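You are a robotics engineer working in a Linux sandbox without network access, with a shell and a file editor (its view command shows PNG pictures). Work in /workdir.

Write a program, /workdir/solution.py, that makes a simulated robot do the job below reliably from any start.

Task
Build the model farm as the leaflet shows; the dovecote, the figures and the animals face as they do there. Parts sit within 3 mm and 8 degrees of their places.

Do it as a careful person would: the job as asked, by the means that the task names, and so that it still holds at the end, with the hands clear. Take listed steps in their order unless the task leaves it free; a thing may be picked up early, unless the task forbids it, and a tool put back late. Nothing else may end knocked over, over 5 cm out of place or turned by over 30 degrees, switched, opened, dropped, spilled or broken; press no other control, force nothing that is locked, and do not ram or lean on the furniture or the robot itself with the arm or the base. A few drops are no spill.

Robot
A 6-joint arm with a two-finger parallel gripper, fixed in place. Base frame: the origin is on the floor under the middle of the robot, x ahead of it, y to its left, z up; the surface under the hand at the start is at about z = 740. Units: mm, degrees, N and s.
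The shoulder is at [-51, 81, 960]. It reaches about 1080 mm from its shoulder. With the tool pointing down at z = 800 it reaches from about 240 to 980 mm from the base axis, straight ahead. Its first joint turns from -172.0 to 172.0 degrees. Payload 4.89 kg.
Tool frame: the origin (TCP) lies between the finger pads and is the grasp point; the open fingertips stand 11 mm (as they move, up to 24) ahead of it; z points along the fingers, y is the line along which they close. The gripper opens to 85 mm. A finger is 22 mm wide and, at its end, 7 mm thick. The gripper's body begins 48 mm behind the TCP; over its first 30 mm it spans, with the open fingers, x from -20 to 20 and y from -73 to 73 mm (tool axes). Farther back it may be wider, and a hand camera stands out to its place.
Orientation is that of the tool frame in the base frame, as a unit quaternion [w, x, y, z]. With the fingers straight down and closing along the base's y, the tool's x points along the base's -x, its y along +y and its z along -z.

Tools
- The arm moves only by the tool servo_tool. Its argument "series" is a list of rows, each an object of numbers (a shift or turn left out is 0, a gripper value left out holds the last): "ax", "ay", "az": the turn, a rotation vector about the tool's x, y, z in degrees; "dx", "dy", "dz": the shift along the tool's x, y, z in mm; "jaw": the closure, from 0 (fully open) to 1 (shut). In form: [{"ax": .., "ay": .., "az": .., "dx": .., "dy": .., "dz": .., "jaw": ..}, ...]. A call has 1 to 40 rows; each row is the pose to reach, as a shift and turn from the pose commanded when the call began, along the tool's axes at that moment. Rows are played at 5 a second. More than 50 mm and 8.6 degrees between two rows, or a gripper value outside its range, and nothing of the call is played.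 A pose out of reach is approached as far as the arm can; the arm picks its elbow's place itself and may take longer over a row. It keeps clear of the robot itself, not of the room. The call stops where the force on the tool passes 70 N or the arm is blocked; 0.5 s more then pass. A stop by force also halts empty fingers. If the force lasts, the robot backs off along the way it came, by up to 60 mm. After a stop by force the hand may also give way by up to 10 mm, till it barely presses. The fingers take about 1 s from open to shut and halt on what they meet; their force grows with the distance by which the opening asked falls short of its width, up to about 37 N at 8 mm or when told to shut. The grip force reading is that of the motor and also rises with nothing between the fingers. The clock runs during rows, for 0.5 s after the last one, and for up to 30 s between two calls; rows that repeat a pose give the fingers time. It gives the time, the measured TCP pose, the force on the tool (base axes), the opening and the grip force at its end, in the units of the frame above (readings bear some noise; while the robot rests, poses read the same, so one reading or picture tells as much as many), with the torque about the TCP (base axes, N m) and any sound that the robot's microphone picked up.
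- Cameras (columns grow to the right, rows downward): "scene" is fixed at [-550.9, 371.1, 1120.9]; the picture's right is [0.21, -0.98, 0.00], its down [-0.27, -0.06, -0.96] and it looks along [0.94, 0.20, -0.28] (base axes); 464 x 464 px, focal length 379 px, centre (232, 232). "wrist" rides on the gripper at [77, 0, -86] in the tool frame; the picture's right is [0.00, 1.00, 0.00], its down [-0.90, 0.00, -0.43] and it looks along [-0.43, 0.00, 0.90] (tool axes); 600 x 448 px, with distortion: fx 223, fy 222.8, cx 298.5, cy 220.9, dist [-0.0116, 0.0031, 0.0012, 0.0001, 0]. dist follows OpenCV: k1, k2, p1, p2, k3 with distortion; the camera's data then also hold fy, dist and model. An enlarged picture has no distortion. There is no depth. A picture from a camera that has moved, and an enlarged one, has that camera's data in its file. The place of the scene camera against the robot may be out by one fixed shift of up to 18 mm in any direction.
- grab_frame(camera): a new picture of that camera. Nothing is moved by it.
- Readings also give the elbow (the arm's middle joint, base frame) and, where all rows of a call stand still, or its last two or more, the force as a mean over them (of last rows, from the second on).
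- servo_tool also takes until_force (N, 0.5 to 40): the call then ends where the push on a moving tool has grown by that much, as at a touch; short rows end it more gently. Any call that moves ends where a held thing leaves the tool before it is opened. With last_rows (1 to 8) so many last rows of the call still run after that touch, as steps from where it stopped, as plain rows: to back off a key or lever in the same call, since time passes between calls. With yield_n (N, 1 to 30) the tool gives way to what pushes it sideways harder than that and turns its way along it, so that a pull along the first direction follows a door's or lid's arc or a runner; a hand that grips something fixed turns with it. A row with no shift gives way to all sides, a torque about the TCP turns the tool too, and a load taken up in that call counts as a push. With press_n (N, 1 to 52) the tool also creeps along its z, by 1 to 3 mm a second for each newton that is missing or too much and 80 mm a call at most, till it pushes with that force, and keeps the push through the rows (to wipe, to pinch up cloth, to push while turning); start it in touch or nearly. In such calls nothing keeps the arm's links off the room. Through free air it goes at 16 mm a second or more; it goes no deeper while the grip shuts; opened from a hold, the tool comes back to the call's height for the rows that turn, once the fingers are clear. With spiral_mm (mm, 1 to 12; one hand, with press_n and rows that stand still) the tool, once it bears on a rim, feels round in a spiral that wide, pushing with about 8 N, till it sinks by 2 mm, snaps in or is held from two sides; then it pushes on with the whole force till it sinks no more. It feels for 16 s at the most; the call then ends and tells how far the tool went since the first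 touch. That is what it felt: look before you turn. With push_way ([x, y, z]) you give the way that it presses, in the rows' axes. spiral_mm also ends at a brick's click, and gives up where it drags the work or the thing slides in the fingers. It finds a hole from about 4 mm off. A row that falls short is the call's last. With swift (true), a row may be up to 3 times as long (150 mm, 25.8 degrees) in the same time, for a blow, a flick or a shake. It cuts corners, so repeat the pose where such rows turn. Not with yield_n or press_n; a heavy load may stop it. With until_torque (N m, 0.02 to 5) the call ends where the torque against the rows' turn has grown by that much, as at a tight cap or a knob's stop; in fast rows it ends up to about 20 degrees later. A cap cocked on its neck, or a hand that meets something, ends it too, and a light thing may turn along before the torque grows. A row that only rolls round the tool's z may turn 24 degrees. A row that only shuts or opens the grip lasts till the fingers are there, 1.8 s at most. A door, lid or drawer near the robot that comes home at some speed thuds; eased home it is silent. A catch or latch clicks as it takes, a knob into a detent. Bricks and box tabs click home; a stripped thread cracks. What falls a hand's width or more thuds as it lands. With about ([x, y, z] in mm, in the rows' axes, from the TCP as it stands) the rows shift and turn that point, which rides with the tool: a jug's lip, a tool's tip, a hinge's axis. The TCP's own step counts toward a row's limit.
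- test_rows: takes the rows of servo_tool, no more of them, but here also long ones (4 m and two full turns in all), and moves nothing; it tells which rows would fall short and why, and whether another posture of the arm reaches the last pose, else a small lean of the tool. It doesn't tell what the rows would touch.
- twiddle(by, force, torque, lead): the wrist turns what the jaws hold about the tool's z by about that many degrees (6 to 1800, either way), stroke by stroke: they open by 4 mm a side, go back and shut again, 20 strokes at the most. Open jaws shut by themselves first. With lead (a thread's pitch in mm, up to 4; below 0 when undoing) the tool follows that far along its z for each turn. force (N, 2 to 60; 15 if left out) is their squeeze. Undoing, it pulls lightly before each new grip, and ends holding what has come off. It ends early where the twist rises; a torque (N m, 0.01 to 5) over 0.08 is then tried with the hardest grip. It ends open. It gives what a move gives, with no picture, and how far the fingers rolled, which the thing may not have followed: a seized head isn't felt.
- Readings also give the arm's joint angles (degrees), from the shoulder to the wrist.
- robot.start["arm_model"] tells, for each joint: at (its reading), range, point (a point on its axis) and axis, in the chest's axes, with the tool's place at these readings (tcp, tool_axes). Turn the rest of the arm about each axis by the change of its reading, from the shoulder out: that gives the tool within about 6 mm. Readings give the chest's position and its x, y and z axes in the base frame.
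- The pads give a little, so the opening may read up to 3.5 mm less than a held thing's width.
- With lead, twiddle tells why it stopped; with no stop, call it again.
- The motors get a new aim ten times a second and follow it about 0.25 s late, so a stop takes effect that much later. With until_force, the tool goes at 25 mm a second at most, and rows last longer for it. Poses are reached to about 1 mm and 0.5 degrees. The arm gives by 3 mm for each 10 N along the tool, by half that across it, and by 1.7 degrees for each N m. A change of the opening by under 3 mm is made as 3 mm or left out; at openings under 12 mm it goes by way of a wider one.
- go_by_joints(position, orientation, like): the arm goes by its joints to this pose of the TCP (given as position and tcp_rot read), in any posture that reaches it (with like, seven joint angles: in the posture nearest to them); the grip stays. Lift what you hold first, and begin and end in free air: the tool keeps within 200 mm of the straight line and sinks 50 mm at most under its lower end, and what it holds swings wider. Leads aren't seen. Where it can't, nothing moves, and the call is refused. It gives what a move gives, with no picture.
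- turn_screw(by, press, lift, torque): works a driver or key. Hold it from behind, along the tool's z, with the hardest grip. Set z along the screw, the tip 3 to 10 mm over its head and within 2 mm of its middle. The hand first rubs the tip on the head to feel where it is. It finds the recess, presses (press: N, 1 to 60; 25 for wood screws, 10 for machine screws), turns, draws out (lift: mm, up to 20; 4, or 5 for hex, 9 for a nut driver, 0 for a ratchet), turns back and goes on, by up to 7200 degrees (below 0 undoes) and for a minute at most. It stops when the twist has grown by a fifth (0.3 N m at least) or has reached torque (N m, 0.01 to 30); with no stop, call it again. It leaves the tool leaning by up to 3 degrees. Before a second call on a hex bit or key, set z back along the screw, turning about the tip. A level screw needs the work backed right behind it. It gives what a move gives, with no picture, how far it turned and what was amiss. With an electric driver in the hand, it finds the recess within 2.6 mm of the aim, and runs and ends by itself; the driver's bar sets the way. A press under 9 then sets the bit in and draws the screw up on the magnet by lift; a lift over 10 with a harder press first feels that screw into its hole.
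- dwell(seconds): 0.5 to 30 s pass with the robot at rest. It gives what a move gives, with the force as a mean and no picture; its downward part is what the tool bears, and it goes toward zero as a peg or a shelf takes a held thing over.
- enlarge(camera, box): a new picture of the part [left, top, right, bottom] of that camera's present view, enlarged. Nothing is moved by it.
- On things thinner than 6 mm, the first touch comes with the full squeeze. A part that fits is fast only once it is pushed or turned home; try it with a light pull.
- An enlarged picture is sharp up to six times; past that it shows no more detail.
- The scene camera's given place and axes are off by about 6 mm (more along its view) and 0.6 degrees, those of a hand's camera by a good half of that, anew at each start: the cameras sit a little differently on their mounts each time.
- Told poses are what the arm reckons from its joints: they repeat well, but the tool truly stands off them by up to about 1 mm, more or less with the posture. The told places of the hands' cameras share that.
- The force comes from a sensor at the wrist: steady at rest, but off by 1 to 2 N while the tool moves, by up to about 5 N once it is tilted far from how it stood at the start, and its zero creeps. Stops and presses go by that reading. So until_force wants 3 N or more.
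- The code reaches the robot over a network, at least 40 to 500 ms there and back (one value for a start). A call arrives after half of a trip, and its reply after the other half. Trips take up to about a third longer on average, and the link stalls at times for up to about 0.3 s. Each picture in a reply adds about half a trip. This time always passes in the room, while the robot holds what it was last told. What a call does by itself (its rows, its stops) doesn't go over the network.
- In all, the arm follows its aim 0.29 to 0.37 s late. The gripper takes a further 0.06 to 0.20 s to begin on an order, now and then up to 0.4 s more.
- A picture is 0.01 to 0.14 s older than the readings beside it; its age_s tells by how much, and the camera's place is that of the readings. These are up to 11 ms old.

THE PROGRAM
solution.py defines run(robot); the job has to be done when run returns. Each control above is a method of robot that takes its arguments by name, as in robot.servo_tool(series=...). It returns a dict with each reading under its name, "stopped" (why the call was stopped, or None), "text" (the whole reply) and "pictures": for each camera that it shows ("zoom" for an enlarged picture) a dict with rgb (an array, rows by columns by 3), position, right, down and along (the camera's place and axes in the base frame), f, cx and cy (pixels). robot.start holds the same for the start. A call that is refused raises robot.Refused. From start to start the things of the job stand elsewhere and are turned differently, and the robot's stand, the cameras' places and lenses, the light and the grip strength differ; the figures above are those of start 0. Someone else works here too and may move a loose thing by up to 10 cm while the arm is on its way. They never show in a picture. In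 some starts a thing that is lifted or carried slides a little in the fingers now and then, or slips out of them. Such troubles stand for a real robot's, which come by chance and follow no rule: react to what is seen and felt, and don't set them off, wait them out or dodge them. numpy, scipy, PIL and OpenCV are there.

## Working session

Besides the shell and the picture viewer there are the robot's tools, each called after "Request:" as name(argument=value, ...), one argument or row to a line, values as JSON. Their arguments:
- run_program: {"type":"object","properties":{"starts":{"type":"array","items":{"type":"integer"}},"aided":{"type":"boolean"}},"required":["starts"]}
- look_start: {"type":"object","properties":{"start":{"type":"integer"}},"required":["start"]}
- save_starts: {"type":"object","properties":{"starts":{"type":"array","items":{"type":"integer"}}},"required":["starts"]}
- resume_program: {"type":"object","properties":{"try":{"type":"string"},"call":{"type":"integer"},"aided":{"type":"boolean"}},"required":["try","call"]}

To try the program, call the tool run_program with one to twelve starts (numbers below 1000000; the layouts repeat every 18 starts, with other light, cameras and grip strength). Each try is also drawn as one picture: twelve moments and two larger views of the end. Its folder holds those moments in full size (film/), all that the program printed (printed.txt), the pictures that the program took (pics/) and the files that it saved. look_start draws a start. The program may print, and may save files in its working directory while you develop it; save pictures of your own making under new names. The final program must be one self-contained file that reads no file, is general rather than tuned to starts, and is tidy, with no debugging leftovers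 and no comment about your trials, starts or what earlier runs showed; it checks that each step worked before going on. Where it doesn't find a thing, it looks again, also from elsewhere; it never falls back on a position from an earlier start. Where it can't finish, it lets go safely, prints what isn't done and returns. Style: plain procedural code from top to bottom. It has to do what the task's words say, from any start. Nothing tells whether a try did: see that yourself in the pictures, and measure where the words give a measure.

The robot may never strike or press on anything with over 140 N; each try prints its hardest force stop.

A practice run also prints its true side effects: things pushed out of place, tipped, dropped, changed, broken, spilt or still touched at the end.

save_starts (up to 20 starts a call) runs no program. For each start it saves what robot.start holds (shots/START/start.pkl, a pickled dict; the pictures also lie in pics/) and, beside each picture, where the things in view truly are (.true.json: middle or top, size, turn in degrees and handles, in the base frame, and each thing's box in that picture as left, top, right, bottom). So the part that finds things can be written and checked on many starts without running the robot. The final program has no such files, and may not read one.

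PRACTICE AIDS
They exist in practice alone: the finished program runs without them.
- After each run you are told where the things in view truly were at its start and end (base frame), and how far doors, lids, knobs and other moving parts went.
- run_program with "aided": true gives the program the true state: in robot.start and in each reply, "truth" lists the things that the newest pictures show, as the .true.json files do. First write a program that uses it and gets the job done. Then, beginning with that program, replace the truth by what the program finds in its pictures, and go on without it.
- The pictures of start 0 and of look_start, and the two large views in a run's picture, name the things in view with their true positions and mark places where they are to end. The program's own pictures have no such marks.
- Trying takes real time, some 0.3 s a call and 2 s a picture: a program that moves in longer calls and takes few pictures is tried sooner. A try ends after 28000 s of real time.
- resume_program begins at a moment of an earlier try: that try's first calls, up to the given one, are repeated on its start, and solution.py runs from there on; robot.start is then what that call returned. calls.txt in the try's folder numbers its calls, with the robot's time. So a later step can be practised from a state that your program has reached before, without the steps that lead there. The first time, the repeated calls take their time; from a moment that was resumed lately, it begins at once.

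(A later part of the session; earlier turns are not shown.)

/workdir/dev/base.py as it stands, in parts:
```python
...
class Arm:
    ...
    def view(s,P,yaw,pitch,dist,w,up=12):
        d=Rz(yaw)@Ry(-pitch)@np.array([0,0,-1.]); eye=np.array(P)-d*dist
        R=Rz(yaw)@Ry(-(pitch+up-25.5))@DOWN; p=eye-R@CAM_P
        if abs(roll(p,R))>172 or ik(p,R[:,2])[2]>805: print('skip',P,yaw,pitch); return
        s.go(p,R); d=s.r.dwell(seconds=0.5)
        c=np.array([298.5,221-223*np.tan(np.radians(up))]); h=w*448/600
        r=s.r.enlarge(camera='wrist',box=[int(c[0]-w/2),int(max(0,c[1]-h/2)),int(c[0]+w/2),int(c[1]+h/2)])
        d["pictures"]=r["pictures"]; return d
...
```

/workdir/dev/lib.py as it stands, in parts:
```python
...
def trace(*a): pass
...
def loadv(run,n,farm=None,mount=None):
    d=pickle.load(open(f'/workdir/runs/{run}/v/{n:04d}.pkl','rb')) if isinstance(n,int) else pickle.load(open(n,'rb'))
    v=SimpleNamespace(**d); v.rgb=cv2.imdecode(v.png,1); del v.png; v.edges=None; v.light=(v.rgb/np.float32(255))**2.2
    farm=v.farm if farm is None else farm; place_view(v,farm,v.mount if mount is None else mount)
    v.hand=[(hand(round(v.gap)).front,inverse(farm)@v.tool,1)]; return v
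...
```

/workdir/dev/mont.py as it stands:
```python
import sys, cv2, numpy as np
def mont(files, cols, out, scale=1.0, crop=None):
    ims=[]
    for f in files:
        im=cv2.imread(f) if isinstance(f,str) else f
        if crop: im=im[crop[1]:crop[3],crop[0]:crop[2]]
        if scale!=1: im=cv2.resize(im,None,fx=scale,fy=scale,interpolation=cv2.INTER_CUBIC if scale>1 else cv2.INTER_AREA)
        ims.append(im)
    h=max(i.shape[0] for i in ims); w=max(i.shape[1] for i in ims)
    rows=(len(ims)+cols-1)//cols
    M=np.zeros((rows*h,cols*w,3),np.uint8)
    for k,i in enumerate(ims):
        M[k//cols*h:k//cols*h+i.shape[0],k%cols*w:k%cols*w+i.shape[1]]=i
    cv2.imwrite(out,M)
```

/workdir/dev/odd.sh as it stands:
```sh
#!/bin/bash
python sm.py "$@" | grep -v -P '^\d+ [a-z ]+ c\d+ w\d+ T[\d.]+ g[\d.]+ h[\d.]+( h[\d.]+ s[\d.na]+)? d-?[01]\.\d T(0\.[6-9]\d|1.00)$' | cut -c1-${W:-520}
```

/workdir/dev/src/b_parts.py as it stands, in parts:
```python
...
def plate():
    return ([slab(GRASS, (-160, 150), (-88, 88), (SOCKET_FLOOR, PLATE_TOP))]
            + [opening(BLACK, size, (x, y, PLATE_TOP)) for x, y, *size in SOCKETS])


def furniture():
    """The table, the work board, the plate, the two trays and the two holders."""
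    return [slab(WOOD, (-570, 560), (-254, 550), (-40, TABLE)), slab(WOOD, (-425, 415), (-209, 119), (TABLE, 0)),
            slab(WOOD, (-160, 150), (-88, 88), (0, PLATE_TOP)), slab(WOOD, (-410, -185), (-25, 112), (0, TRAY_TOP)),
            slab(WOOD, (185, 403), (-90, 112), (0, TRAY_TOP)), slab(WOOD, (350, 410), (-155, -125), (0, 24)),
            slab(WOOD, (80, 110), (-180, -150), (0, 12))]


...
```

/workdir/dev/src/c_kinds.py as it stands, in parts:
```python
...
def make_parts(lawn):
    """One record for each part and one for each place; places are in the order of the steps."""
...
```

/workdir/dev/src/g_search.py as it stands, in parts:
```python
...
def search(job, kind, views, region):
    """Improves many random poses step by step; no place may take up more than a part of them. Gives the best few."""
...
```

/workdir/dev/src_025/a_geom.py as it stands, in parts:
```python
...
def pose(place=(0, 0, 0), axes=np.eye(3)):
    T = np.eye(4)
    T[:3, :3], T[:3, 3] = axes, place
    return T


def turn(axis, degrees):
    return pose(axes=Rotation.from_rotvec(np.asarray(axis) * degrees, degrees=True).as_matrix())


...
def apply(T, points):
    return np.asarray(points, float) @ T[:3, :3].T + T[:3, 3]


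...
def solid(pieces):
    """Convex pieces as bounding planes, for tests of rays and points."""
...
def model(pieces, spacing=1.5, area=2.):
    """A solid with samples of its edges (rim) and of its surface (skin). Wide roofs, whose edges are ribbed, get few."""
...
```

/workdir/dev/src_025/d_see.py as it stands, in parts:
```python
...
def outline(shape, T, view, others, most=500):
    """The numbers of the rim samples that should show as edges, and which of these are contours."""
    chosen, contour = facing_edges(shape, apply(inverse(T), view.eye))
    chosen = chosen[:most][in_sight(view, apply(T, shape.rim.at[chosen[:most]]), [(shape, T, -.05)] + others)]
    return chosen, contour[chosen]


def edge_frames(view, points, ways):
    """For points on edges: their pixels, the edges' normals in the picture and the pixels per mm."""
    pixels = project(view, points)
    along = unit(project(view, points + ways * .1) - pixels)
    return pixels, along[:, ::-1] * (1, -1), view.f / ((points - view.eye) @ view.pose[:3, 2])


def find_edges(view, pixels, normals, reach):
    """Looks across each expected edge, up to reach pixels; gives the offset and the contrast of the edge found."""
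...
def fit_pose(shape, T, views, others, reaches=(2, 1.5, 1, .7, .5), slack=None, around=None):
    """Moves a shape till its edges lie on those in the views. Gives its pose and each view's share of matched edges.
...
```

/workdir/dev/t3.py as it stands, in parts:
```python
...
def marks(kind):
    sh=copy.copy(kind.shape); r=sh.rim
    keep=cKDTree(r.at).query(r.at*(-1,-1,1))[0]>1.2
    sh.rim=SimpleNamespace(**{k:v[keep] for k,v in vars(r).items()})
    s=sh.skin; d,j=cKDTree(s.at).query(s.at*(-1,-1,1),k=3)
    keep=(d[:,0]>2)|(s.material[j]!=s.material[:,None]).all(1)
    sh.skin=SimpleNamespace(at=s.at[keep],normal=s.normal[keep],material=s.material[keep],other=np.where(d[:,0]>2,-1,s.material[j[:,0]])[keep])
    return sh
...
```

```bash
cd /workdir/dev; for r in ../runs/027_start*; do echo -n "$r $(grep -c 'note DROP' $r/trace.txt); "; done; echo; W=330 ./odd.sh 027_start3607 027_start3619 027_start3621 2>&1 | cut -c1-330 | grep -v DROP | head -40
```

```text
../runs/027_start3602 6; ../runs/027_start3607 10; ../runs/027_start3611 3; ../runs/027_start3614 9; ../runs/027_start3619 4; ../runs/027_start3621 9; 
== 027_start3607
1040 sheep HOP c30 w34 T0.92 g33.5 h0.72
1122 sheep HOP c23 w17 T0.96 g17.2 h0.81
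1151 sheep c7 w34 T0.96 g33.1 h0.86 h0.83 s0.94 d2.8 PR0.2 T0.78
1392 hen keeper HOP c29 w19 T0.77 g19.1 h0.62
== 027_start3619
272 post c2 w14 T1.00 g14.0 h0.89 h0.85 s0.99 d1.7 PR0.4 T0.96
584 canopy HOP c28 w40 T0.93 g40.0 h0.94
1032 sheep c2 w34 T0.98 g33.2 H#449:0.51>0.82[0,-0,-1d] h0.81 s0.92 d1.0 T0.79
1104 flower seller c4 w14 T0.85
1113 flower seller c4 w14 T0.69
1118 flower seller c4 w14 T0.86
1122 flower seller c4 w14 T0.73
1126 flower seller c4 w14 T0.82
1130 flower seller c4 w14 T0.76
== 027_start3621
438 short wall HOP c30 w75 T0.85 g74.9 h0.93
471 short wall c15 w38 T0.85 g38.0 h0.88 h0.89 s0.97 d5.7 PR0.1 T0.92
692 post c15 w14 T0.26 <post 0.15 [-274. 9. 0.] t0 y-0> <post 1.08 [-258. 24. 15.] t90 y-163>
818 beam HOP c34 w12 T0.99 g12.2 h0.90
918 well c2 w38 T0.99 g38.0 h0.82 h0.94 s1.00 d7.4 PR0.1 T1.00
1005 dovecote foot HOP c21 w48 T0.89 g47.9 h0.79
1071 canopy c4 w40 T0.96 g39.9 h0.92 h0.95 s1.00 d-0.4 T0.84 <note straighten 3.45 1.56> s0.87 T0.94
1179 dovecote roof c3 w56 T1.00 g55.9 h0.96 h0.95 s0.42 h0.93 <1232 lost dovecote loft 0.34 48.44> <dovecote loft 0.56 [80. 44. 62.] t0 y0> <dovecote loft 0.67 [70. 29. 76.] t16 y-165> <dovecote loft 0.70 [80. 45. 62.] t0 y0>
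1247 dovecote roof c4 w16 T0.99 g16.0 h0.93 h0.94 s0.34 h0.92 <1296 lost dovecote loft 0.41 68.19> <dovecote loft 0.58 [80. 44. 62.] t0 y0> <dovecote loft 0.52 [ 61. 8. 108.] t108 y-86> <dovecote loft 0.76 [80. 45. 62.] t0 y0>
1310 dovecote roof c5 w56 T0.97 g55.9 h0.91 h0.93 s0.42 d16.8 PR16.1 d15.8 GA7.8 H#644:0.39>0.80[-2,-5,3d] h0.74 s0.44 d15.6 SP7.2 d7.7 GA-0.3 h0.41 h0.46 s0.41 d8.7 d8.9 d8.7 d8.4 d8.5 d9.0 d8.4 d8.4 d8.3 d8.7 d8.9 d8.0 d8.2 d7.9 GA-0.1 H#699:0.40>0.81[-2,-5,3d] h0.81 s0.37 d15.4 d15.3 d15.5 d15.1 d15.2 d15.8 d15.1 d15.3 d14.9 
1563 dovecote roof c5 w56 T0.99 g55.9 h0.95 h0.96 s0.39 d16.4 PR15.9 d15.7 GA7.7 H#779:0.39>0.88[-1,-6,-1d] h0.73 s0.43 d15.0 SP6.3 d0.5 GA-7.5 H#789:0.40>0.92[-1,-6,-1d]
1796 cypress c12 w21 T0.91 g21.3 h0.67 h0.66 snan d13.2 d15.1 GA5.1 h0.78 h0.78 snan d0.0 T0.87
1864 cypress HOP c36 w24 T0.85 g23.9 h0.79
1896 cypress c14 w24 T0.61 g23.9 H#912:0.56>0.75[-3,2,7d] h0.83 s0.85 d-1.0 T0.88
```

```bash
cd /workdir/dev; cat src/a_geom.py src/d_see.py
```

```text
"""Builds the model farm of the leaflet.

All parts and the furniture are known as sets of convex pieces. The hand camera is calibrated on the green base plate,
the parts are found by fitting their shapes to pictures, and each is then gripped, stood up if it lies, led into its
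socket under the camera's eye and checked there.

Lengths are in mm, angles in degrees, poses are 4 x 4 matrices. Unless told otherwise they are in the farm's frame:
the origin lies on the work board under the middle of the base plate, x runs to the right, y towards the leaflet.
"""
import functools
import itertools
from types import SimpleNamespace

import cv2
import numpy as np
from scipy import ndimage
from scipy.optimize import least_squares
from scipy.spatial import ConvexHull
from scipy.spatial.distance import cdist
from scipy.spatial.transform import Rotation

RANDOM = np.random.default_rng(0)
X, Y, Z = np.eye(3)


# ---------------------------------------------------------------------------------------------------------- geometry

def unit(v):
    v = np.asarray(v, float)
    return v / np.maximum(np.linalg.norm(v, axis=-1, keepdims=True), 1e-9)


def pose(place=(0, 0, 0), axes=np.eye(3)):
    T = np.eye(4)
    T[:3, :3], T[:3, 3] = axes, place
    return T


def turn(axis, degrees):
    return pose(axes=Rotation.from_rotvec(np.asarray(axis) * degrees, degrees=True).as_matrix())


def inverse(T):
    return pose(-T[:3, :3].T @ T[:3, 3], T[:3, :3].T)


def apply(T, points):
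    return np.asarray(points, float) @ T[:3, :3].T + T[:3, 3]


def nudge(step):
    """The pose for a shift (step[:3]) and a rotation vector (step[3:6])."""
    return pose(step[:3], Rotation.from_rotvec(step[3:6], degrees=True).as_matrix())


def turn_vector(T):
    return Rotation.from_matrix(T[:3, :3]).as_rotvec(degrees=True)


def angle(a, b):
    return float(np.degrees(np.arccos(np.clip(unit(a) @ unit(b), -1, 1))))


def turn_onto(a, b):
    """The shortest turn that takes direction a to direction b."""
    axis = np.cross(a, b)
    if np.linalg.norm(axis) < 1e-6:
        axis = np.cross(a, X if abs(a[0]) < 0.9 else Y)
    return turn(unit(axis), angle(a, b))


def hull(material, points):
    return material, np.array(points, float)


def box(material, size, foot=(0, 0, 0)):
    """A box whose bottom has its middle at foot."""
    return hull(material, np.array(list(itertools.product((-.5, .5), (-.5, .5), (0, 1)))) * size + foot)


def lathe(material, profile, at=(0, 0, 0), sides=16):
    """A round piece about an upright axis; profile lists (radius, height)."""
    around = np.arange(sides) * 2 * np.pi / sides
    return hull(material, np.array([(r * np.cos(a), r * np.sin(a), z) for r, z in profile for a in around]) + at)


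def rod(material, a, b, radius):
    way = np.subtract(b, a)
    points = lathe(material, [(radius, 0), (radius, np.linalg.norm(way))], sides=12)[1]
    return hull(material, apply(turn_onto(Z, unit(way)), points) + a)


def egg(material, middle, radii, dip=0):
    """An ellipsoid whose x axis dips by so many degrees."""
    profile = [(np.sin(a), np.cos(a)) for a in np.linspace(0, np.pi, 9)]
    points = lathe(material, profile, sides=12)[1][:, ::-1] * radii
    return hull(material, apply(turn(Y, dip), points) + middle)


def gable(material, length, width, eaves, ridge):
    return prism(material, length / 2, [(-width / 2, eaves), (width / 2, eaves), (0, ridge)])


def arch(material, x, y, width, bottom, top):
    r = width / 2
    outline = [(-r, bottom), (r, bottom)] + [(r * np.cos(a), top - r + r * np.sin(a)) for a in np.linspace(0, np.pi, 7)]
    return hull(material, [(x + dx, y + dy, z) for dx, z in outline for dy in (-.2, .5)])


def opening(material, size, at):
    """A hole in a level face, drawn as a thin patch. One size makes it round."""
    if np.isscalar(size):
        return lathe(material, [(size / 2, -.08), (size / 2, .08)], at)
    return box(material, (*size, .16), np.subtract(at, (0, 0, .08)))


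def prism(material, half_depth, outline):
    """A piece of even depth along x; outline lists (y, z)."""
    return hull(material, [(x, y, z) for x in (-half_depth, half_depth) for y, z in outline])


def solid(pieces):
    """Convex pieces as bounding planes, for tests of rays and points."""
    hulls = [ConvexHull(points) for _, points in pieces]
    planes = [h.equations[np.unique(h.equations.round(4), axis=0, return_index=True)[1]] for h in hulls]
    corners = [h.points[h.vertices] for h in hulls]
    every = np.vstack(corners)
    middle = (every.min(0) + every.max(0)) / 2
    return SimpleNamespace(hulls=hulls, planes=np.vstack(planes), first=np.cumsum([0] + [len(p) for p in planes[:-1]]),
                           corners=corners, every=every, middle=middle,
                           radius=np.linalg.norm(every - middle, axis=1).max())


def gaps(shape, points):
    """About how far each point lies outside each piece; below zero it is inside."""
    return np.maximum.reduceat(points @ shape.planes[:, :3].T + shape.planes[:, 3], shape.first, axis=1)


def hidden(shape, points, eye, swell=-.15):
    """Which points the shape, grown by swell, hides from the eye. All is in the shape's frame."""
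    start = points @ shape.planes[:, :3].T + shape.planes[:, 3] - swell
    rate = (eye - points) @ shape.planes[:, :3].T
    share = -start / np.where(np.abs(rate) < 1e-9, 1e-9, rate)
    enter = np.maximum.reduceat(np.where(rate <= -1e-9, share, 0), shape.first, axis=1)
    leave = np.minimum.reduceat(np.where(rate > -1e-9, share, 1), shape.first, axis=1)
    return (np.maximum(enter, 0) < np.minimum(leave, 1)).any(1)


def edge_samples(h, spacing):
    """Rows of a point, the edge's direction and the normals of its two faces, along the edges of a convex hull."""
    normals, rows = h.equations[:, :3], []
    for face, corner in itertools.product(range(len(h.simplices)), range(3)):
        other = h.neighbors[face, corner]
        a, b = h.points[np.delete(h.simplices[face], corner)]
        length = np.linalg.norm(b - a)
        if other > face and normals[face] @ normals[other] < .9999 and length > .8:
            count = max(1, int(length / spacing))
            rows += [(*(a + (b - a) * (k + .5) / count), *(b - a) / length, *normals[face], *normals[other])
                     for k in range(count)]
    return np.array(rows)


def face_samples(h, area):
    """Rows of a point and its normal, one for so much area of a convex hull's surface."""
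    triangles = h.points[h.simplices]
    areas = np.linalg.norm(np.cross(triangles[:, 1] - triangles[:, 0], triangles[:, 2] - triangles[:, 0]), axis=1)
    count = max(1, round(h.area / area))
    faces = np.searchsorted(np.cumsum(areas) / areas.sum(), (np.arange(count) + .5) / count)
    points = np.einsum("ni,nij->nj", RANDOM.dirichlet((1, 1, 1), count), triangles[faces])
    return np.hstack([points, h.equations[faces, :3]])


def bare_samples(shape, samples):
    """Joins the pieces' samples in random order, leaving out buried ones; the first column numbers the piece."""
    rows = RANDOM.permutation(np.vstack([np.insert(rows, 0, index, axis=1) for index, rows in enumerate(samples)]))
    outside = gaps(shape, rows[:, 1:4])
    outside[np.arange(len(rows)), rows[:, 0].astype(int)] = 1
    return rows[outside.min(1) > .02]


def model(pieces, spacing=1.5, area=2.):
    """A solid with samples of its edges (rim) and of its surface (skin). Wide roofs, whose edges are ribbed, get few."""
    shape = solid(pieces)
    materials = np.array([material for material, _ in pieces])
    holes = np.array([np.ptp(points[:, 2]) < .2 for _, points in pieces])
    ribbed = (materials != WOOD) & [np.ptp(points[:, 1]) > 100 for _, points in pieces]
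    rim = bare_samples(shape, [edge_samples(h, spacing * (4 if few else 1)) for h, few in zip(shape.hulls, ribbed)])
    rim[holes[rim[:, 0].astype(int)]] *= [1] * 7 + [-1, -1, 1] * 2  # the walls of a hole face inwards
    shape.rim = SimpleNamespace(piece=rim[:, 0], at=rim[:, 1:4], way=rim[:, 4:7], left=rim[:, 7:10], right=rim[:, 10:13],
                                sharp=(rim[:, 7:10] * rim[:, 10:13]).sum(1) < .8)
    skin = bare_samples(shape, [face_samples(h, area) for h in shape.hulls])
    shape.skin = SimpleNamespace(piece=skin[:, 0], material=materials[skin[:, 0].astype(int)], at=skin[:, 1:4],
                                 normal=skin[:, 4:7])
    return shape


def trimmed(shape, keep):
    """The shape with only some of its rim samples."""
    rim = SimpleNamespace(**{name: rows[keep] for name, rows in vars(shape.rim).items()})
    return SimpleNamespace(**{**vars(shape), "rim": rim})


# ---------------------------------------------------------------------------------------------------------- pictures

def make_view(picture):
    """A picture with its camera's pose as told (base frame); place_view() puts it into the farm's frame.

    light holds the picture without its gamma: blur does not shift the edges in that.
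    """
    rgb = np.ascontiguousarray(picture["rgb"], np.uint8)
    axes = Rotation.from_matrix(np.array([picture["right"], picture["down"], picture["along"]]).T).as_matrix()
    return SimpleNamespace(told=pose(picture["position"], axes), told_f=picture["f"],
                           centre=np.array([picture["cx"], picture["cy"]]) - .5,
                           rgb=rgb, light=(rgb / np.float32(255)) ** 2.2, edges=None, size=np.array(rgb.shape[1::-1]))


def place_view(view, farm, mount):
    """farm is the farm's pose in the base frame; mount is the camera's error: shift, turn and zoom in percent."""
    view.pose = inverse(farm) @ view.told @ nudge(mount)
    view.eye, view.f = view.pose[:3, 3], view.told_f * (1 + mount[6] / 100)
    return view


def project(view, points):
    local = (points - view.eye) @ view.pose[:3, :3]
    return view.centre + view.f * local[..., :2] / np.maximum(local[..., 2:], 1)


def in_frame(view, pixels, margin=1):
    return ((pixels >= margin) & (pixels <= view.size - 1 - margin)).all(-1)


def sample(image, pixels):
    """The image's values at an array of pixels, rows by columns by 2."""
    pixels = np.clip(pixels, -9, 9999).astype(np.float32)
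    return cv2.remap(image, pixels[..., 0], pixels[..., 1], cv2.INTER_LINEAR, borderMode=cv2.BORDER_REPLICATE)


def in_sight(view, points, others):
    """Which points lie in the picture and behind none of the others, given as (shape, pose, swell)."""
    clear = in_frame(view, project(view, points), 3)
    if not clear.any():
        return clear
    middle = points.mean(0)
    extent = np.linalg.norm(points - middle, axis=1).max()
    way = view.eye - middle
    for shape, T, swell in others:
        offset = apply(T, shape.middle) - middle
        aside = offset - way * np.clip(offset @ way / (way @ way), 0, 1)
        if np.linalg.norm(aside) < shape.radius + extent + 3 and clear.any():
            back = inverse(T)
            clear[clear] = ~hidden(shape, apply(back, points[clear]), apply(back, view.eye), swell)
    return clear


def facing_edges(shape, eye):
    """The numbers of the rim samples that make an edge for this eye, and which of all samples are contours."""
    rim = shape.rim
    left, right = (rim.left * (eye - rim.at)).sum(1), (rim.right * (eye - rim.at)).sum(1)
    return np.flatnonzero((left * right < 0) | (rim.sharp & (left > 0))), left * right < 0


def outline(shape, T, view, others, most=500):
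    """The numbers of the rim samples that should show as edges, and which of these are contours."""
    chosen, contour = facing_edges(shape, apply(inverse(T), view.eye))
    chosen = chosen[:most][in_sight(view, apply(T, shape.rim.at[chosen[:most]]), [(shape, T, -.05)] + others)]
    return chosen, contour[chosen]


def edge_frames(view, points, ways):
    """For points on edges: their pixels, the edges' normals in the picture and the pixels per mm."""
    pixels = project(view, points)
    along = unit(project(view, points + ways * .1) - pixels)
    return pixels, along[:, ::-1] * (1, -1), view.f / ((points - view.eye) @ view.pose[:3, 2])


def find_edges(view, pixels, normals, reach):
    """Looks across each expected edge, up to reach pixels; gives the offset and the contrast of the edge found."""
    steps = np.arange(-np.ceil(reach) - 3, np.ceil(reach) + 3.1, .5)
    line = pixels[:, None] + normals[:, None] * steps[:, None]
    sideways = normals[:, None, ::-1] * (1.5, -1.5)
    light = np.mean([sample(view.light, line + k * sideways) for k in (-1, 0, 1)], axis=0)
    colours = light ** (1 / 2.2)
    slope, contrast = (np.linalg.norm(ndimage.gaussian_filter1d(profile, 1.6, axis=1, order=1, mode="nearest"), axis=2)
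                       for profile in (light, colours))
    contrast = 2 * contrast[:, 1:-1] / (colours.mean((1, 2))[:, None] + .1)
    before, here, after = slope[:, :-2], slope[:, 1:-1], slope[:, 2:]
    peaks = (here >= before) & (here > after) & (np.abs(steps[1:-1]) <= reach + .5)
    merit = peaks * np.sqrt(contrast) * np.exp(-(steps[1:-1] / reach) ** 2)
    best = np.arange(len(pixels)), merit.argmax(1)
    curve = np.minimum(before[best] - 2 * here[best] + after[best], -1e-9)
    offset = steps[1:-1][best[1]] + np.clip(.25 * (before[best] - after[best]) / curve, -.25, .25)
    return offset, contrast[best] * peaks[best]


def fit_pose(shape, T, views, others, reaches=(2, 1.5, 1, .7, .5), slack=None, around=None):
    """Moves a shape till its edges lie on those in the views. Gives its pose and each view's share of matched edges.

    reaches are the search ranges of the rounds in mm. slack says how far the shape is expected to lie from T, as
    shifts and turns along the axes of the pose around.
    """
    around = pose(apply(T, shape.middle)) if around is None else around
    slack = np.array((10, 10, 10, 20, 20, 20) if slack is None else slack, float)
    start, step, shares = inverse(around) @ T, np.zeros(6), []
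    for reach in reaches:
        rates, misses, weights, shares = [], [], [], []
        for view in views:
            chosen, contour = outline(shape, T, view, others + view.hand)
            if len(chosen) < 8:
                shares.append(np.nan)
                continue
            points = apply(T, shape.rim.at[chosen])
            pixels, normals, scale = edge_frames(view, points, shape.rim.way[chosen] @ T[:3, :3].T)
            offset, contrast = find_edges(view, pixels, normals, max(1.5, reach * scale.mean()))
            moved = [around @ nudge(step + .01 * e) @ start for e in np.eye(6)]
            rates.append(np.array([((project(view, apply(M, shape.rim.at[chosen])) - pixels) * normals).sum(1) * 100
                                   for M in moved]).T / scale[:, None])
            misses.append(offset / scale)
            trust = np.clip(contrast / .06 - .15, 0, 1)
            weight = np.where(contour, 1, .5) * np.minimum(1, scale.mean() / 3)
            weights.append(trust * weight)
            hit = np.abs(offset) < np.maximum(1, .45 * scale)
            shares.append(float(np.average(hit * np.minimum(1, trust * 3), weights=weight)))
        if not rates:
            break
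        rates, misses, weights = np.vstack(rates), np.concatenate(misses), np.concatenate(weights)
        change = np.zeros(6)
        for width in (reach, .6 * reach, .4 * reach, .35 * reach):
            w = weights / (1 + ((misses - rates @ change) / width) ** 2) ** 2
            change = np.linalg.solve(rates.T @ (rates * w[:, None]) + np.diag(slack ** -2.),
                                     rates.T @ (w * misses) - step / slack ** 2)
        step = step + change
        T = around @ nudge(step) @ start
    return T, np.array(shares)


def mean_share(shares, unseen=.5):
    """The mean over the views that showed the shape, or a stand-in if none did."""
    return np.nanmean(shares) if np.isfinite(shares).any() else unseen
```

```bash
cd /workdir/dev; grep -n "^\[\|snap" ../runs/027_start3619/trace.txt | awk -F'[][]' '/snap/{s=$0; next} {split($2,a,"s"); if (a[1]>=1100 && a[1]<=1150) print s, $0}' | cut -c1-220 | grep -v PLAN | head -12; echo; grep -n "^\[\|snap" ../runs/027_start3621/trace.txt | awk -F'[][]' '/snap/{s=$0; next} {split($2,a,"s"); if (a[1]>=1125 && a[1]<=1345) print s, $0}' | grep -v "review [^d]\| plate " | sed 's/HELD.*//; s/real [0-9]* cpu [0-9]*//' | cut -c1-200 | head -40; cat show.py
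```

```text
806:  snap 466 811:[1100s real 1333 cpu 88] down 0.08
814:  snap 471 815:[1104s real 1341 cpu 88] plate [0.94] [ 0.35 -0.34  0.  ] -0.14
814:  snap 471 816:[1104s real 1341 cpu 88] there shepherd 0.79 [-0.07  0.19  0.04] [-0.01  0.05 -0.15]
819:  snap 473 820:[1113s real 1351 cpu 90] there flower seller 0.85 [0.18 0.16 0.  ] [  0.     0.   -90.15]
823:  snap 475 824:[1118s real 1357 cpu 90] there flower seller 0.69 [-0.36 -0.34  0.  ] [ 0.01 -0.   89.78]
827:  snap 477 828:[1122s real 1363 cpu 91] there flower seller 0.86 [0.25 0.51 0.  ] [ -0.01   0.01 -90.06]
831:  snap 479 832:[1126s real 1368 cpu 91] there flower seller 0.73 [-0.31 -0.53 -0.  ] [ 0.01 -0.01 89.76]
835:  snap 481 836:[1130s real 1374 cpu 91] there flower seller 0.82 [0.46 0.55 0.  ] [ -0.02   0.02 -89.93]
839:  snap 483 840:[1139s real 1384 cpu 92] there flower seller 0.76 [ 0.24 -0.44  0.  ] [ 0.03 -0.02 89.77]
843:  snap 485 844:[1143s real 1390 cpu 92] there flower seller 0.88 [-0.26 -0.27 -0.  ] [ 0.   -0.   -0.01]

903:  snap 537 904:[1131s ] there dovecote loft 1.0 [ 0.03  0.   -0.02] [0.   0.01 0.15]
903:  snap 537 908:[1138s ] gripped dovecote loft True 48 47.9
903:  snap 537 911:[1143s ] note DROP [ 94.  19. 149.]
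923:  snap 554 928:[1165s ] review donkey 0.64 0.22
923:  snap 554 931:[1165s ] review dovecote foot 0.56 0.64
923:  snap 554 938:[1165s ] choose dovecote loft 0.68 [80. 45. 62.] t0 y0;
946:  snap 562 954:[1179s ] review dovecote foot 0.98 0.39
946:  snap 562 956:[1179s ] review dovecote loft 0.43 0.3
946:  snap 562 961:[1179s ] choose dovecote loft 0.70 [80. 45. 62.] t0 y0;
946:  snap 562 962:[1179s ] PLAN dovecote roof True 2.69 56 16 [ 0.    0.   32.88] y [1. 0. 0.] z [ 0. -0. -1.] from [ 284.9  -154.8    -0.01] to [ 80.  45. 104.]
964:  snap 564 965:[1185s ] there dovecote roof 1.0 [-0.15 -0.06 -0.  ] [ 0.   -0.01  0.01]
964:  snap 564 969:[1192s ] gripped dovecote roof True 56 55.9
972:  snap 570 973:[1200s ] held dovecote roof 0 0.96 0.96 [ 0.26 -0.21  0.03] [-0.19 -0.13  0.03] 
975:  snap 572 976:[1203s ] held dovecote roof 0 0.95 0.95 [0.2  0.05 0.18] [-0.08  0.14 -0.  ] 
975:  snap 572 977:[1203s ] seat [0.42] [0. 0. 0.] 0.0
979:  snap 574 980:[1208s ] held dovecote roof 0 0.93 0.93 [-0.4  -0.28  0.03] [ 0.03 -0.08 -0.01] 
992:  snap 586 998:[1232s ] review donkey 0.64 0.41
992:  snap 586 1002:[1232s ] review dovecote foot 0.91 0.66
992:  snap 586 1004:[1232s ] review dovecote loft 0.34 48.44
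992:  snap 586 1005:[1232s ] review dovecote roof 0.88 0.44
992:  snap 586 1008:[1232s ] choose dovecote loft 0.56 [80. 44. 62.] t0 y0;
992:  snap 586 1009:[1232s ] choose dovecote loft 0.67 [70. 29. 76.] t16 y-165; 0.65 [ 78.   7. 104.] t102 y-111; 0.60 [69. 34. 75.] t15 y-169; 0.59 [81. 43. 63.] t3 y1; 0.52 [ 53.  18. 110.] t104 y-5
1017:  snap 594 1026:[1247s ] review dovecote foot 0.61 0.37
1017:  snap 594 1028:[1247s ] review dovecote roof 0.93 0.76
1017:  snap 594 1033:[1247s ] choose dovecote loft 0.70 [80. 45. 62.] t0 y0;
1017:  snap 594 1034:[1247s ] PLAN dovecote roof True 4.19 16 16 [ 0.    0.   61.83] y [1. 0. 0.] z [ 0. -0. -1.] from [  -0.2  -140.15    0.  ] to [ 80.  45. 104.]
1036:  snap 596 1037:[1251s ] there dovecote roof 0.99 [ 0.08 -0.62 -0.01] [0.   0.01 0.31]
1036:  snap 596 1041:[1258s ] gripped dovecote roof True 16 16.0
1044:  snap 602 1045:[1266s ] held dovecote roof 0 0.93 0.93 [-0.19  0.13 -0.1 ] [-0.23 -0.23  0.04] 
1047:  snap 604 1048:[1268s ] held dovecote roof 0 0.94 0.94 [-0.08  0.01 -0.03] [-0.09 -0.03  0.02] 
1047:  snap 604 1049:[1268s ] seat [0.34] [0. 0. 0.] 0.0
1051:  snap 606 1052:[1273s ] held dovecote roof 0 0.92 0.92 [ 0.13 -0.02  0.02] [ 0.01 -0.    0.  ] 
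1064:  snap 618 1070:[1296s ] review donkey 0.63 0.18
1064:  snap 618 1074:[1296s ] review dovecote foot 0.88 0.86
1064:  snap 618 1076:[1296s ] review dovecote loft 0.41 68.19
1064:  snap 618 1077:[1296s ] review dovecote roof 0.87 0.24
1064:  snap 618 1082:[1296s ] choose dovecote loft 0.58 [80. 44. 62.] t0 y0;
1064:  snap 618 1083:[1296s ] choose dovecote loft 0.52 [ 61.   8. 108.] t108 y-86; 0.52 [73. 24. 75.] t14 y119; 0.51 [80. 45. 62.] t2 y0; 0.51 [48. 26. 84.] t42 y-113; 0.51 [68. 32. 74.] t14 y-158; 0
1091:  snap 626 1099:[1310s ] review dovecote foot 0.61 0.49
1091:  snap 626 1101:[1310s ] review dovecote roof 0.94 0.47
from lib import *
ims=[]
for n in sys.argv[1:]:
    if '_' in n: run=n; continue
    v=loadv(run,int(n)); im=fitbox(v.rgb[::-1,::-1,::-1].copy(),480,360); cv2.putText(im,run[9:]+':'+n,(5,20),0,.6,(0,255,255),2); ims.append(im)
mont(ims,min(3,len(ims)),'m1.png')
```

```bash
cd /workdir/dev; python show.py 027_start3619 473 475 485 027_start3621 554 562 572
```

```text
(no output)
```

View /workdir/dev/m1.png

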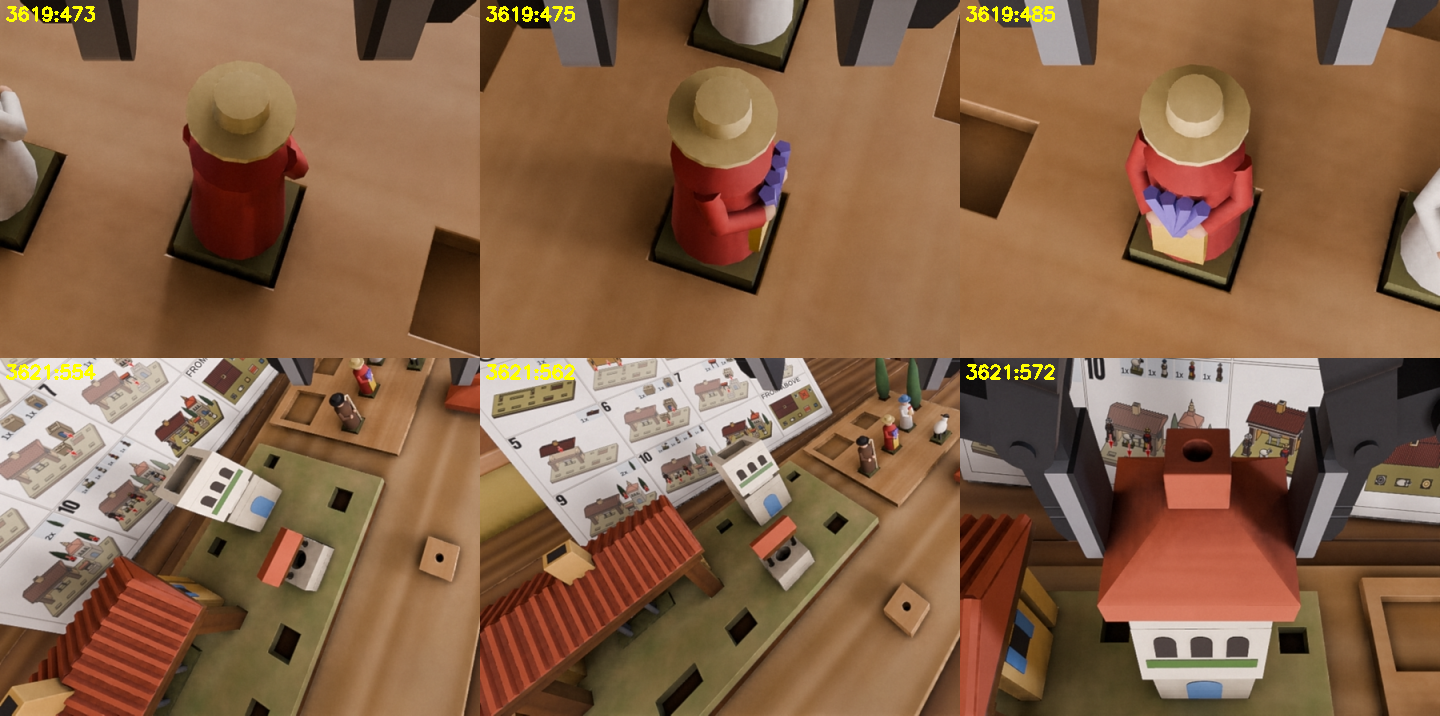

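```bash
cd /workdir/dev; cat t28.py; cat lib.py | head -50; python - <<'E'
from lib import *
import pickle
for n in (554,562,586,626,700,779,800):
    try: d=pickle.load(open(f'../runs/027_start3621/v/{n:04d}.pkl','rb'))
    except Exception as e: continue
    tr=d['truth']; tr=tr['things'] if isinstance(tr,dict) and 'things' in tr else tr
    for t in tr or []:
        if 'loft' in str(t)[:80] or 'foot' in str(t)[:80]: print(n, str(t)[:200])
E
```

```text
# facing margins in the close-ups before gripping and after letting go
from lib import *
import re
parts,places=make_parts(model(plate(),area=1e4)); K={p.kind.name:p.kind for p in parts}
def margins(kind,T,view,others):
    poses=[T@turn(Z,y) for y in (0,90,180,270)]; m=np.zeros(4)
    for n,U in enumerate(poses):
        chosen=outline(kind.marks,U,view,others+view.hand)[0]
        if len(chosen)>3:
            rim=kind.marks.rim; p,nn,sc=edge_frames(view,apply(U,rim.at[chosen]),rim.way[chosen]@U[:3,:3].T)
            o,c=find_edges(view,p,nn,max(1.5,1.2*sc.mean())); m[n]=((np.abs(o)<np.maximum(1,.6*sc))*np.clip(c/.06-.15,0,1)-.3).sum()
    return m
import collections
R=collections.defaultdict(list)
F=[(solid(furniture()),np.eye(4),-.1)]
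for d in sys.argv[1:]:
    run=d.split('/')[-1]; placed=[]
    for l in open(d+'/trace.txt'):
        if l.startswith('  snap'): snap=int(l.split()[1])
        m=re.search(r'PLAN (.*) (True|False) (.*)',l)
        if m: n=[float(x) for x in re.findall(r'-?\d+\.?\d*',m[3])]; k=K[m[1]]; fr,to=np.array(n[-6:-3]),np.array(n[-3:]); stage=0
        if '] down' in l: stage=1
        if '] there' in l:
            if stage: placed.append((k.shape,pose(to),.5))
            if k.marks is None: continue
            if not stage and not any(np.linalg.norm(fr[:2]-s)<3 for s in k.slots): continue
            v=loadv(run,snap); oth=F+(placed[:-1] if stage else placed)
            T,sh=fit_pose(k.shape,pose(to if stage else fr),[v],oth,(2.5,1.5,1,.7),(1,1,.5,.5,.5,2))
            mm=margins(k,T,v,oth); R[k.name,stage].append(round(mm[0]-mm[1:].max()))
            if mm[0]<mm[1:].max(): print(run,snap,k.name,stage,mm.round())
for k in sorted(R): print(k,sorted(R[k]))
import glob, pickle, time, sys
for _f in sorted(glob.glob('/workdir/dev/src/[a-z]_*.py')):
    exec(compile(open(_f).read(),_f,'exec'))
from mont import mont
np.set_printoptions(suppress=True,linewidth=200,precision=2)
def trace(*a): pass
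def draw(view,items,k=1,col=(0,255,0),crop=True,others=[]):
    im=cv2.resize(view.rgb.astype(np.uint8)[...,::-1],None,fx=k,fy=k,interpolation=cv2.INTER_CUBIC).copy(); allp=[]
    for shape,T in items:
        ch,c=outline(shape,T,view,others+view.hand,3000); p=(project(view,apply(T,shape.rim.at[ch]))+.5)*k-.5; allp.append(p)
        for q in p: cv2.circle(im,(int(q[0]*16),int(q[1]*16)),10,col,-1,cv2.LINE_AA,4)
    if crop and len(np.vstack(allp)):
        p=np.vstack(allp); a=np.maximum(p.min(0)-15,0).astype(int); b=(p.max(0)+15).astype(int); im=im[a[1]:b[1],a[0]:b[0]]
    return im[::-1,::-1].copy()
def fitbox(im,w,h):
    s=min(w/im.shape[1],h/im.shape[0]); return cv2.resize(im,None,fx=s,fy=s,interpolation=cv2.INTER_AREA if s<1 else cv2.INTER_CUBIC)
def loadv(run,n,farm=None,mount=None):
    d=pickle.load(open(f'/workdir/runs/{run}/v/{n:04d}.pkl','rb')) if isinstance(n,int) else pickle.load(open(n,'rb'))
    v=SimpleNamespace(**d); v.rgb=cv2.imdecode(v.png,1); del v.png; v.edges=None; v.light=(v.rgb/np.float32(255))**2.2
    farm=v.farm if farm is None else farm; place_view(v,farm,v.mount if mount is None else mount)
    v.hand=[(hand(round(v.gap)).front,inverse(farm)@v.tool,1)]; return v
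def allv(run,**k): return [loadv(run,f,**k) for f in sorted(glob.glob(f'/workdir/runs/{run}/v/*.pkl'))]
def survey(s):
    f,m=pickle.load(open('/workdir/dev/recal.pkl','rb'))[s]; vs=allv(f'013_start{s}' if s<9 else f'014_start{s}',farm=f,mount=m)
    for v in vs: v.farm,v.mount=f,m
    return vs
def ortho(vs,z,x0=-650,x1=650,y0=-300,y1=350,k=1.2):
    x,y=np.meshgrid(np.arange(x0,x1,1/k),np.arange(y1,y0,-1/k)); P=np.dstack([x,y,0*x+z]); st=[]
    for v in vs:
        p=project(v,P); c=sample(v.rgb,p).astype(np.float16); c[~in_frame(v,p)|((P-v.eye)@v.pose[:3,2]<10)]=np.nan; st.append(c)
    import warnings; warnings.simplefilter('ignore')
    im=np.nan_to_num(np.nanmean(np.array(st),0,dtype=np.float32)).astype(np.uint8)[...,::-1].copy()
    return im,lambda x,y:(int((x-x0)*k),int((y1-y)*k))
def fakejob(s,vs=None):
    vs=vs or survey(s); job=SimpleNamespace(farm=vs[6].farm,mount=vs[6].mount,ground=np.full(MAP_SIZE,TABLE,np.float32),furniture=solid(furniture()),shoulder=np.array([60,0,960.]))
    job.furniture=solid(furniture()); set_leaflet(job,pose((152,132,TABLE)),575); job.lawn=model(plate(),area=1e4); job.lawn=trimmed(job.lawn,job.lawn.rim.at[:,2]>19); job.plate=np.eye(4); job.parts,job.places=make_parts(job.lawn)
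    for v in vs[:6]: place_view(v,job.farm,job.mount); v.hand=[(hand(round(v.gap)).front,inverse(job.farm)@v.tool,1)]
    rim=model(furniture()+plate()[1:],1.5,1e5).rim.at; job.seams=rim[(rim[:,2]>-13)&(rim[:,1]<200)]; job.colours=colour_table(vs[:6]); job.camera=inverse(vs[6].tool)@vs[6].told; job.tool=inverse(job.farm)@vs[6].tool; map_heights(job); return job
def against_truth(job,s):
    import tr; o=tr.origin(s); out=[]
    N={'long barn wall':long_wall,'short barn wall':short_wall,'barn post':post,'barn beam':beam,'barn roof':barn_roof,'dovecote foot':dovecote_foot,'dovecote loft':dovecote_loft,'dovecote roof':dovecote_roof,'brass finial':finial,'model well':well,'model cypress':cypress,'clay donkey':donkey}
    for t in tr.truth(s):
        b=canopy if 'canopy' in t['name'] else N.get(t['name'])
        if b is None: continue
        p=tr.W(t['centre'])-o; c=[(np.linalg.norm(apply(q.pose,q.kind.shape.middle)-p),q) for q in job.parts if q.kind.build is b and q.pose is not None]
        if not c: out.append(b.__name__+' MISSING'); continue
        d,q=min(c,key=lambda c:c[0]); dt=min(abs(angle((q.pose@A)[:3,2],Z)-t['tilt']) for A in q.kind.alike)
        dy=min(abs((np.degrees(np.arctan2((q.pose@A)[1,0],(q.pose@A)[0,0]))-t['yaw']-45+180)%360-180) for A in q.kind.alike) if t['tilt']<30 and b is not finial else 0
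        if d>(4.5 if b is donkey else 2.2) or dt>3 or dy>3: out.append(f'{b.__name__} d{d:.1f} dt{dt:.0f} dy{dy:.0f}')
    out+=[q.kind.name+' None' for q in job.parts if q.pose is None]
554 {'name': 'dovecote foot', 'centre': [544.0, 445.0, 792.0], 'size': [48.0, 48.0, 60.0], 'yaw': -45.0, 'tilt': 0, 'foot_top_z': [762.0, 822.0]}
554 {'name': 'dovecote loft', 'centre': [541.0, 443.0, 845.0], 'size': [48.0, 48.0, 50.0], 'yaw': -45.0, 'tilt': 15, 'foot_top_z': [814.0, 875.0]}
562 {'name': 'dovecote foot', 'centre': [544.0, 445.0, 792.0], 'size': [48.0, 48.0, 60.0], 'yaw': -45.0, 'tilt': 0, 'foot_top_z': [762.0, 822.0]}
562 {'name': 'dovecote loft', 'centre': [541.0, 443.0, 845.0], 'size': [48.0, 48.0, 50.0], 'yaw': -45.0, 'tilt': 15, 'foot_top_z': [814.0, 875.0]}
586 {'name': 'dovecote foot', 'centre': [544.0, 445.0, 792.0], 'size': [48.0, 48.0, 60.0], 'yaw': -45.0, 'tilt': 0, 'foot_top_z': [762.0, 822.0]}
586 {'name': 'dovecote loft', 'centre': [541.0, 443.0, 845.0], 'size': [48.0, 48.0, 50.0], 'yaw': -45.0, 'tilt': 15, 'foot_top_z': [814.0, 875.0]}
626 {'name': 'dovecote foot', 'centre': [544.0, 445.0, 792.0], 'size': [48.0, 48.0, 60.0], 'yaw': -45.0, 'tilt': 0, 'foot_top_z': [762.0, 822.0]}
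626 {'name': 'dovecote loft', 'centre': [541.0, 443.0, 845.0], 'size': [48.0, 48.0, 50.0], 'yaw': -45.0, 'tilt': 15, 'foot_top_z': [814.0, 875.0]}
779 {'name': 'dovecote foot', 'centre': [544.0, 445.0, 792.0], 'size': [48.0, 48.0, 60.0], 'yaw': -45.0, 'tilt': 0, 'foot_top_z': [762.0, 822.0]}
779 {'name': 'dovecote loft', 'centre': [545.0, 447.0, 844.0], 'size': [48.0, 48.0, 50.0], 'yaw': -45.0, 'tilt': 12, 'foot_top_z': [814.0, 873.0]}
```

```bash
cd /workdir/dev; cat > t32.py <<'E'
# facing data: for true pose and its quarter turns: mark hits, mark count, overall share
from lib import *
import re, collections
parts,places=make_parts(model(plate(),area=1e4)); K={p.kind.name:p.kind for p in parts}
def data(kind,T,view,others):
    out=[]
    for y in (0,90,180,270):
        U=T@turn(Z,y); chosen=outline(kind.marks,U,view,others+view.hand)[0]; h=h2=0
        if len(chosen)>3:
            rim=kind.marks.rim; p,nn,sc=edge_frames(view,apply(U,rim.at[chosen]),rim.way[chosen]@U[:3,:3].T)
            o,c=find_edges(view,p,nn,max(1.5,1.2*sc.mean())); h=((np.abs(o)<np.maximum(1,.6*sc))*np.clip(c/.06-.15,0,1)).sum()
        sh=fit_pose(kind.shape,U,[view],others,(1.5,1,.7),(1,1,.5,.5,.5,2))[1]
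        out.append((h,len(chosen),sh[0]))
    return np.array(out)
R=[]
F=[(solid(furniture()),np.eye(4),-.1)]
for d in sys.argv[1:]:
    run=d.split('/')[-1]; placed=[]
    for l in open(d+'/trace.txt'):
        if l.startswith('  snap'): snap=int(l.split()[1])
        m=re.search(r'PLAN (.*) (True|False) (.*)',l)
        if m: n=[float(x) for x in re.findall(r'-?\d+\.?\d*',m[3])]; k=K[m[1]]; fr,to=np.array(n[-6:-3]),np.array(n[-3:]); stage=0
        if '] down' in l: stage=1
        if '] there' in l:
            if stage: placed.append((k.shape,pose(to),.5))
            if k.marks is None: continue
            if not stage and not any(np.linalg.norm(fr[:2]-s)<3 for s in k.slots): continue
            v=loadv(run,snap); oth=F+(placed[:-1] if stage else placed)
            T,sh=fit_pose(k.shape,pose(to if stage else fr),[v],oth,(2.5,1.5,1,.7),(1,1,.5,.5,.5,2))
            if sh[0]>.55: R.append((run,snap,k.name,stage,data(k,T,v,oth)))
pickle.dump(R,open('facing.pkl','wb')); print(len(R))
E
python t32.py ../runs/02[2-7]_start*; cat > t33.py <<'E'
import pickle, numpy as np, collections
R=pickle.load(open('facing.pkl','rb'))
def rule(D,p,bias,base,tol):
    m=D[:,0]-base*D[:,1]*(D[:,1]>3); m[p]+=bias
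    m[D[:,2]<D[p,2]-tol]=-999
    return m.argmax()
for bias,base,tol in [(10,.3,9),(10,.3,.04),(10,.3,.02),(10,.3,0),(10,.5,9),(10,.5,.04),(6,.5,.02),(10,.6,.04)]:
    ff=collections.Counter(); miss=collections.Counter(); n=collections.Counter()
    for run,snap,name,stage,D in R:
        n[name]+=1; ff[name]+=rule(D,0,bias,base,tol)!=0
        miss[name]+=sum(rule(D,p,bias,base,tol)!=0 for p in (1,2,3) if D[p,2]>.5)
    print(bias,base,tol,'false flips',{k:int(v) for k,v in ff.items() if v},'| unfixed',{k:int(v) for k,v in miss.items()})
print(n)
for run,snap,name,stage,D in R:
    if rule(D,0,10,.3,9)!=0: print(run,snap,name,stage,D.round(2).tolist())
E
python t33.py
```

```text
336
10 0.3 9 false flips {'donkey': 1, 'flower seller': 3} | unfixed {'donkey': 1, 'dovecote foot': 152, 'dovecote loft': 19, 'sheep': 0, 'shepherd': 0, 'flower seller': 15, 'hen keeper': 2}
10 0.3 0.04 false flips {'donkey': 1, 'flower seller': 1} | unfixed {'donkey': 1, 'dovecote foot': 152, 'dovecote loft': 22, 'sheep': 0, 'shepherd': 0, 'flower seller': 19, 'hen keeper': 2}
10 0.3 0.02 false flips {'donkey': 1} | unfixed {'donkey': 1, 'dovecote foot': 152, 'dovecote loft': 22, 'sheep': 0, 'shepherd': 0, 'flower seller': 21, 'hen keeper': 2}
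10 0.3 0 false flips {'donkey': 1} | unfixed {'donkey': 1, 'dovecote foot': 152, 'dovecote loft': 28, 'sheep': 0, 'shepherd': 0, 'flower seller': 24, 'hen keeper': 3}
10 0.5 9 false flips {'donkey': 1} | unfixed {'donkey': 1, 'dovecote foot': 104, 'dovecote loft': 18, 'sheep': 0, 'shepherd': 0, 'flower seller': 3, 'hen keeper': 32}
10 0.5 0.04 false flips {'donkey': 1} | unfixed {'donkey': 1, 'dovecote foot': 104, 'dovecote loft': 21, 'sheep': 0, 'shepherd': 0, 'flower seller': 7, 'hen keeper': 32}
6 0.5 0.02 false flips {'donkey': 1} | unfixed {'donkey': 1, 'dovecote foot': 104, 'dovecote loft': 21, 'sheep': 0, 'shepherd': 0, 'flower seller': 9, 'hen keeper': 6}
10 0.6 0.04 false flips {'donkey': 1} | unfixed {'donkey': 1, 'dovecote foot': 104, 'dovecote loft': 21, 'sheep': 0, 'shepherd': 0, 'flower seller': 4, 'hen keeper': 48}
Counter({'dovecote foot': 59, 'flower seller': 56, 'donkey': 51, 'hen keeper': 50, 'shepherd': 47, 'sheep': 45, 'dovecote loft': 28})
026_start3602 298 donkey 1 [[46.52, 106.0, 0.67], [16.82, 100.0, 0.27], [87.97, 93.0, 0.95], [14.63, 99.0, 0.26]]
027_start3619 473 flower seller 0 [[13.0, 14.0, 0.83], [33.03, 87.0, 0.73], [41.74, 120.0, 0.68], [62.46, 116.0, 0.8]]
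027_start3619 477 flower seller 0 [[13.0, 14.0, 0.86], [33.47, 88.0, 0.72], [43.59, 121.0, 0.7], [63.52, 116.0, 0.79]]
027_start3619 481 flower seller 0 [[12.0, 13.0, 0.83], [32.71, 89.0, 0.68], [47.26, 121.0, 0.7], [62.31, 116.0, 0.79]]
```

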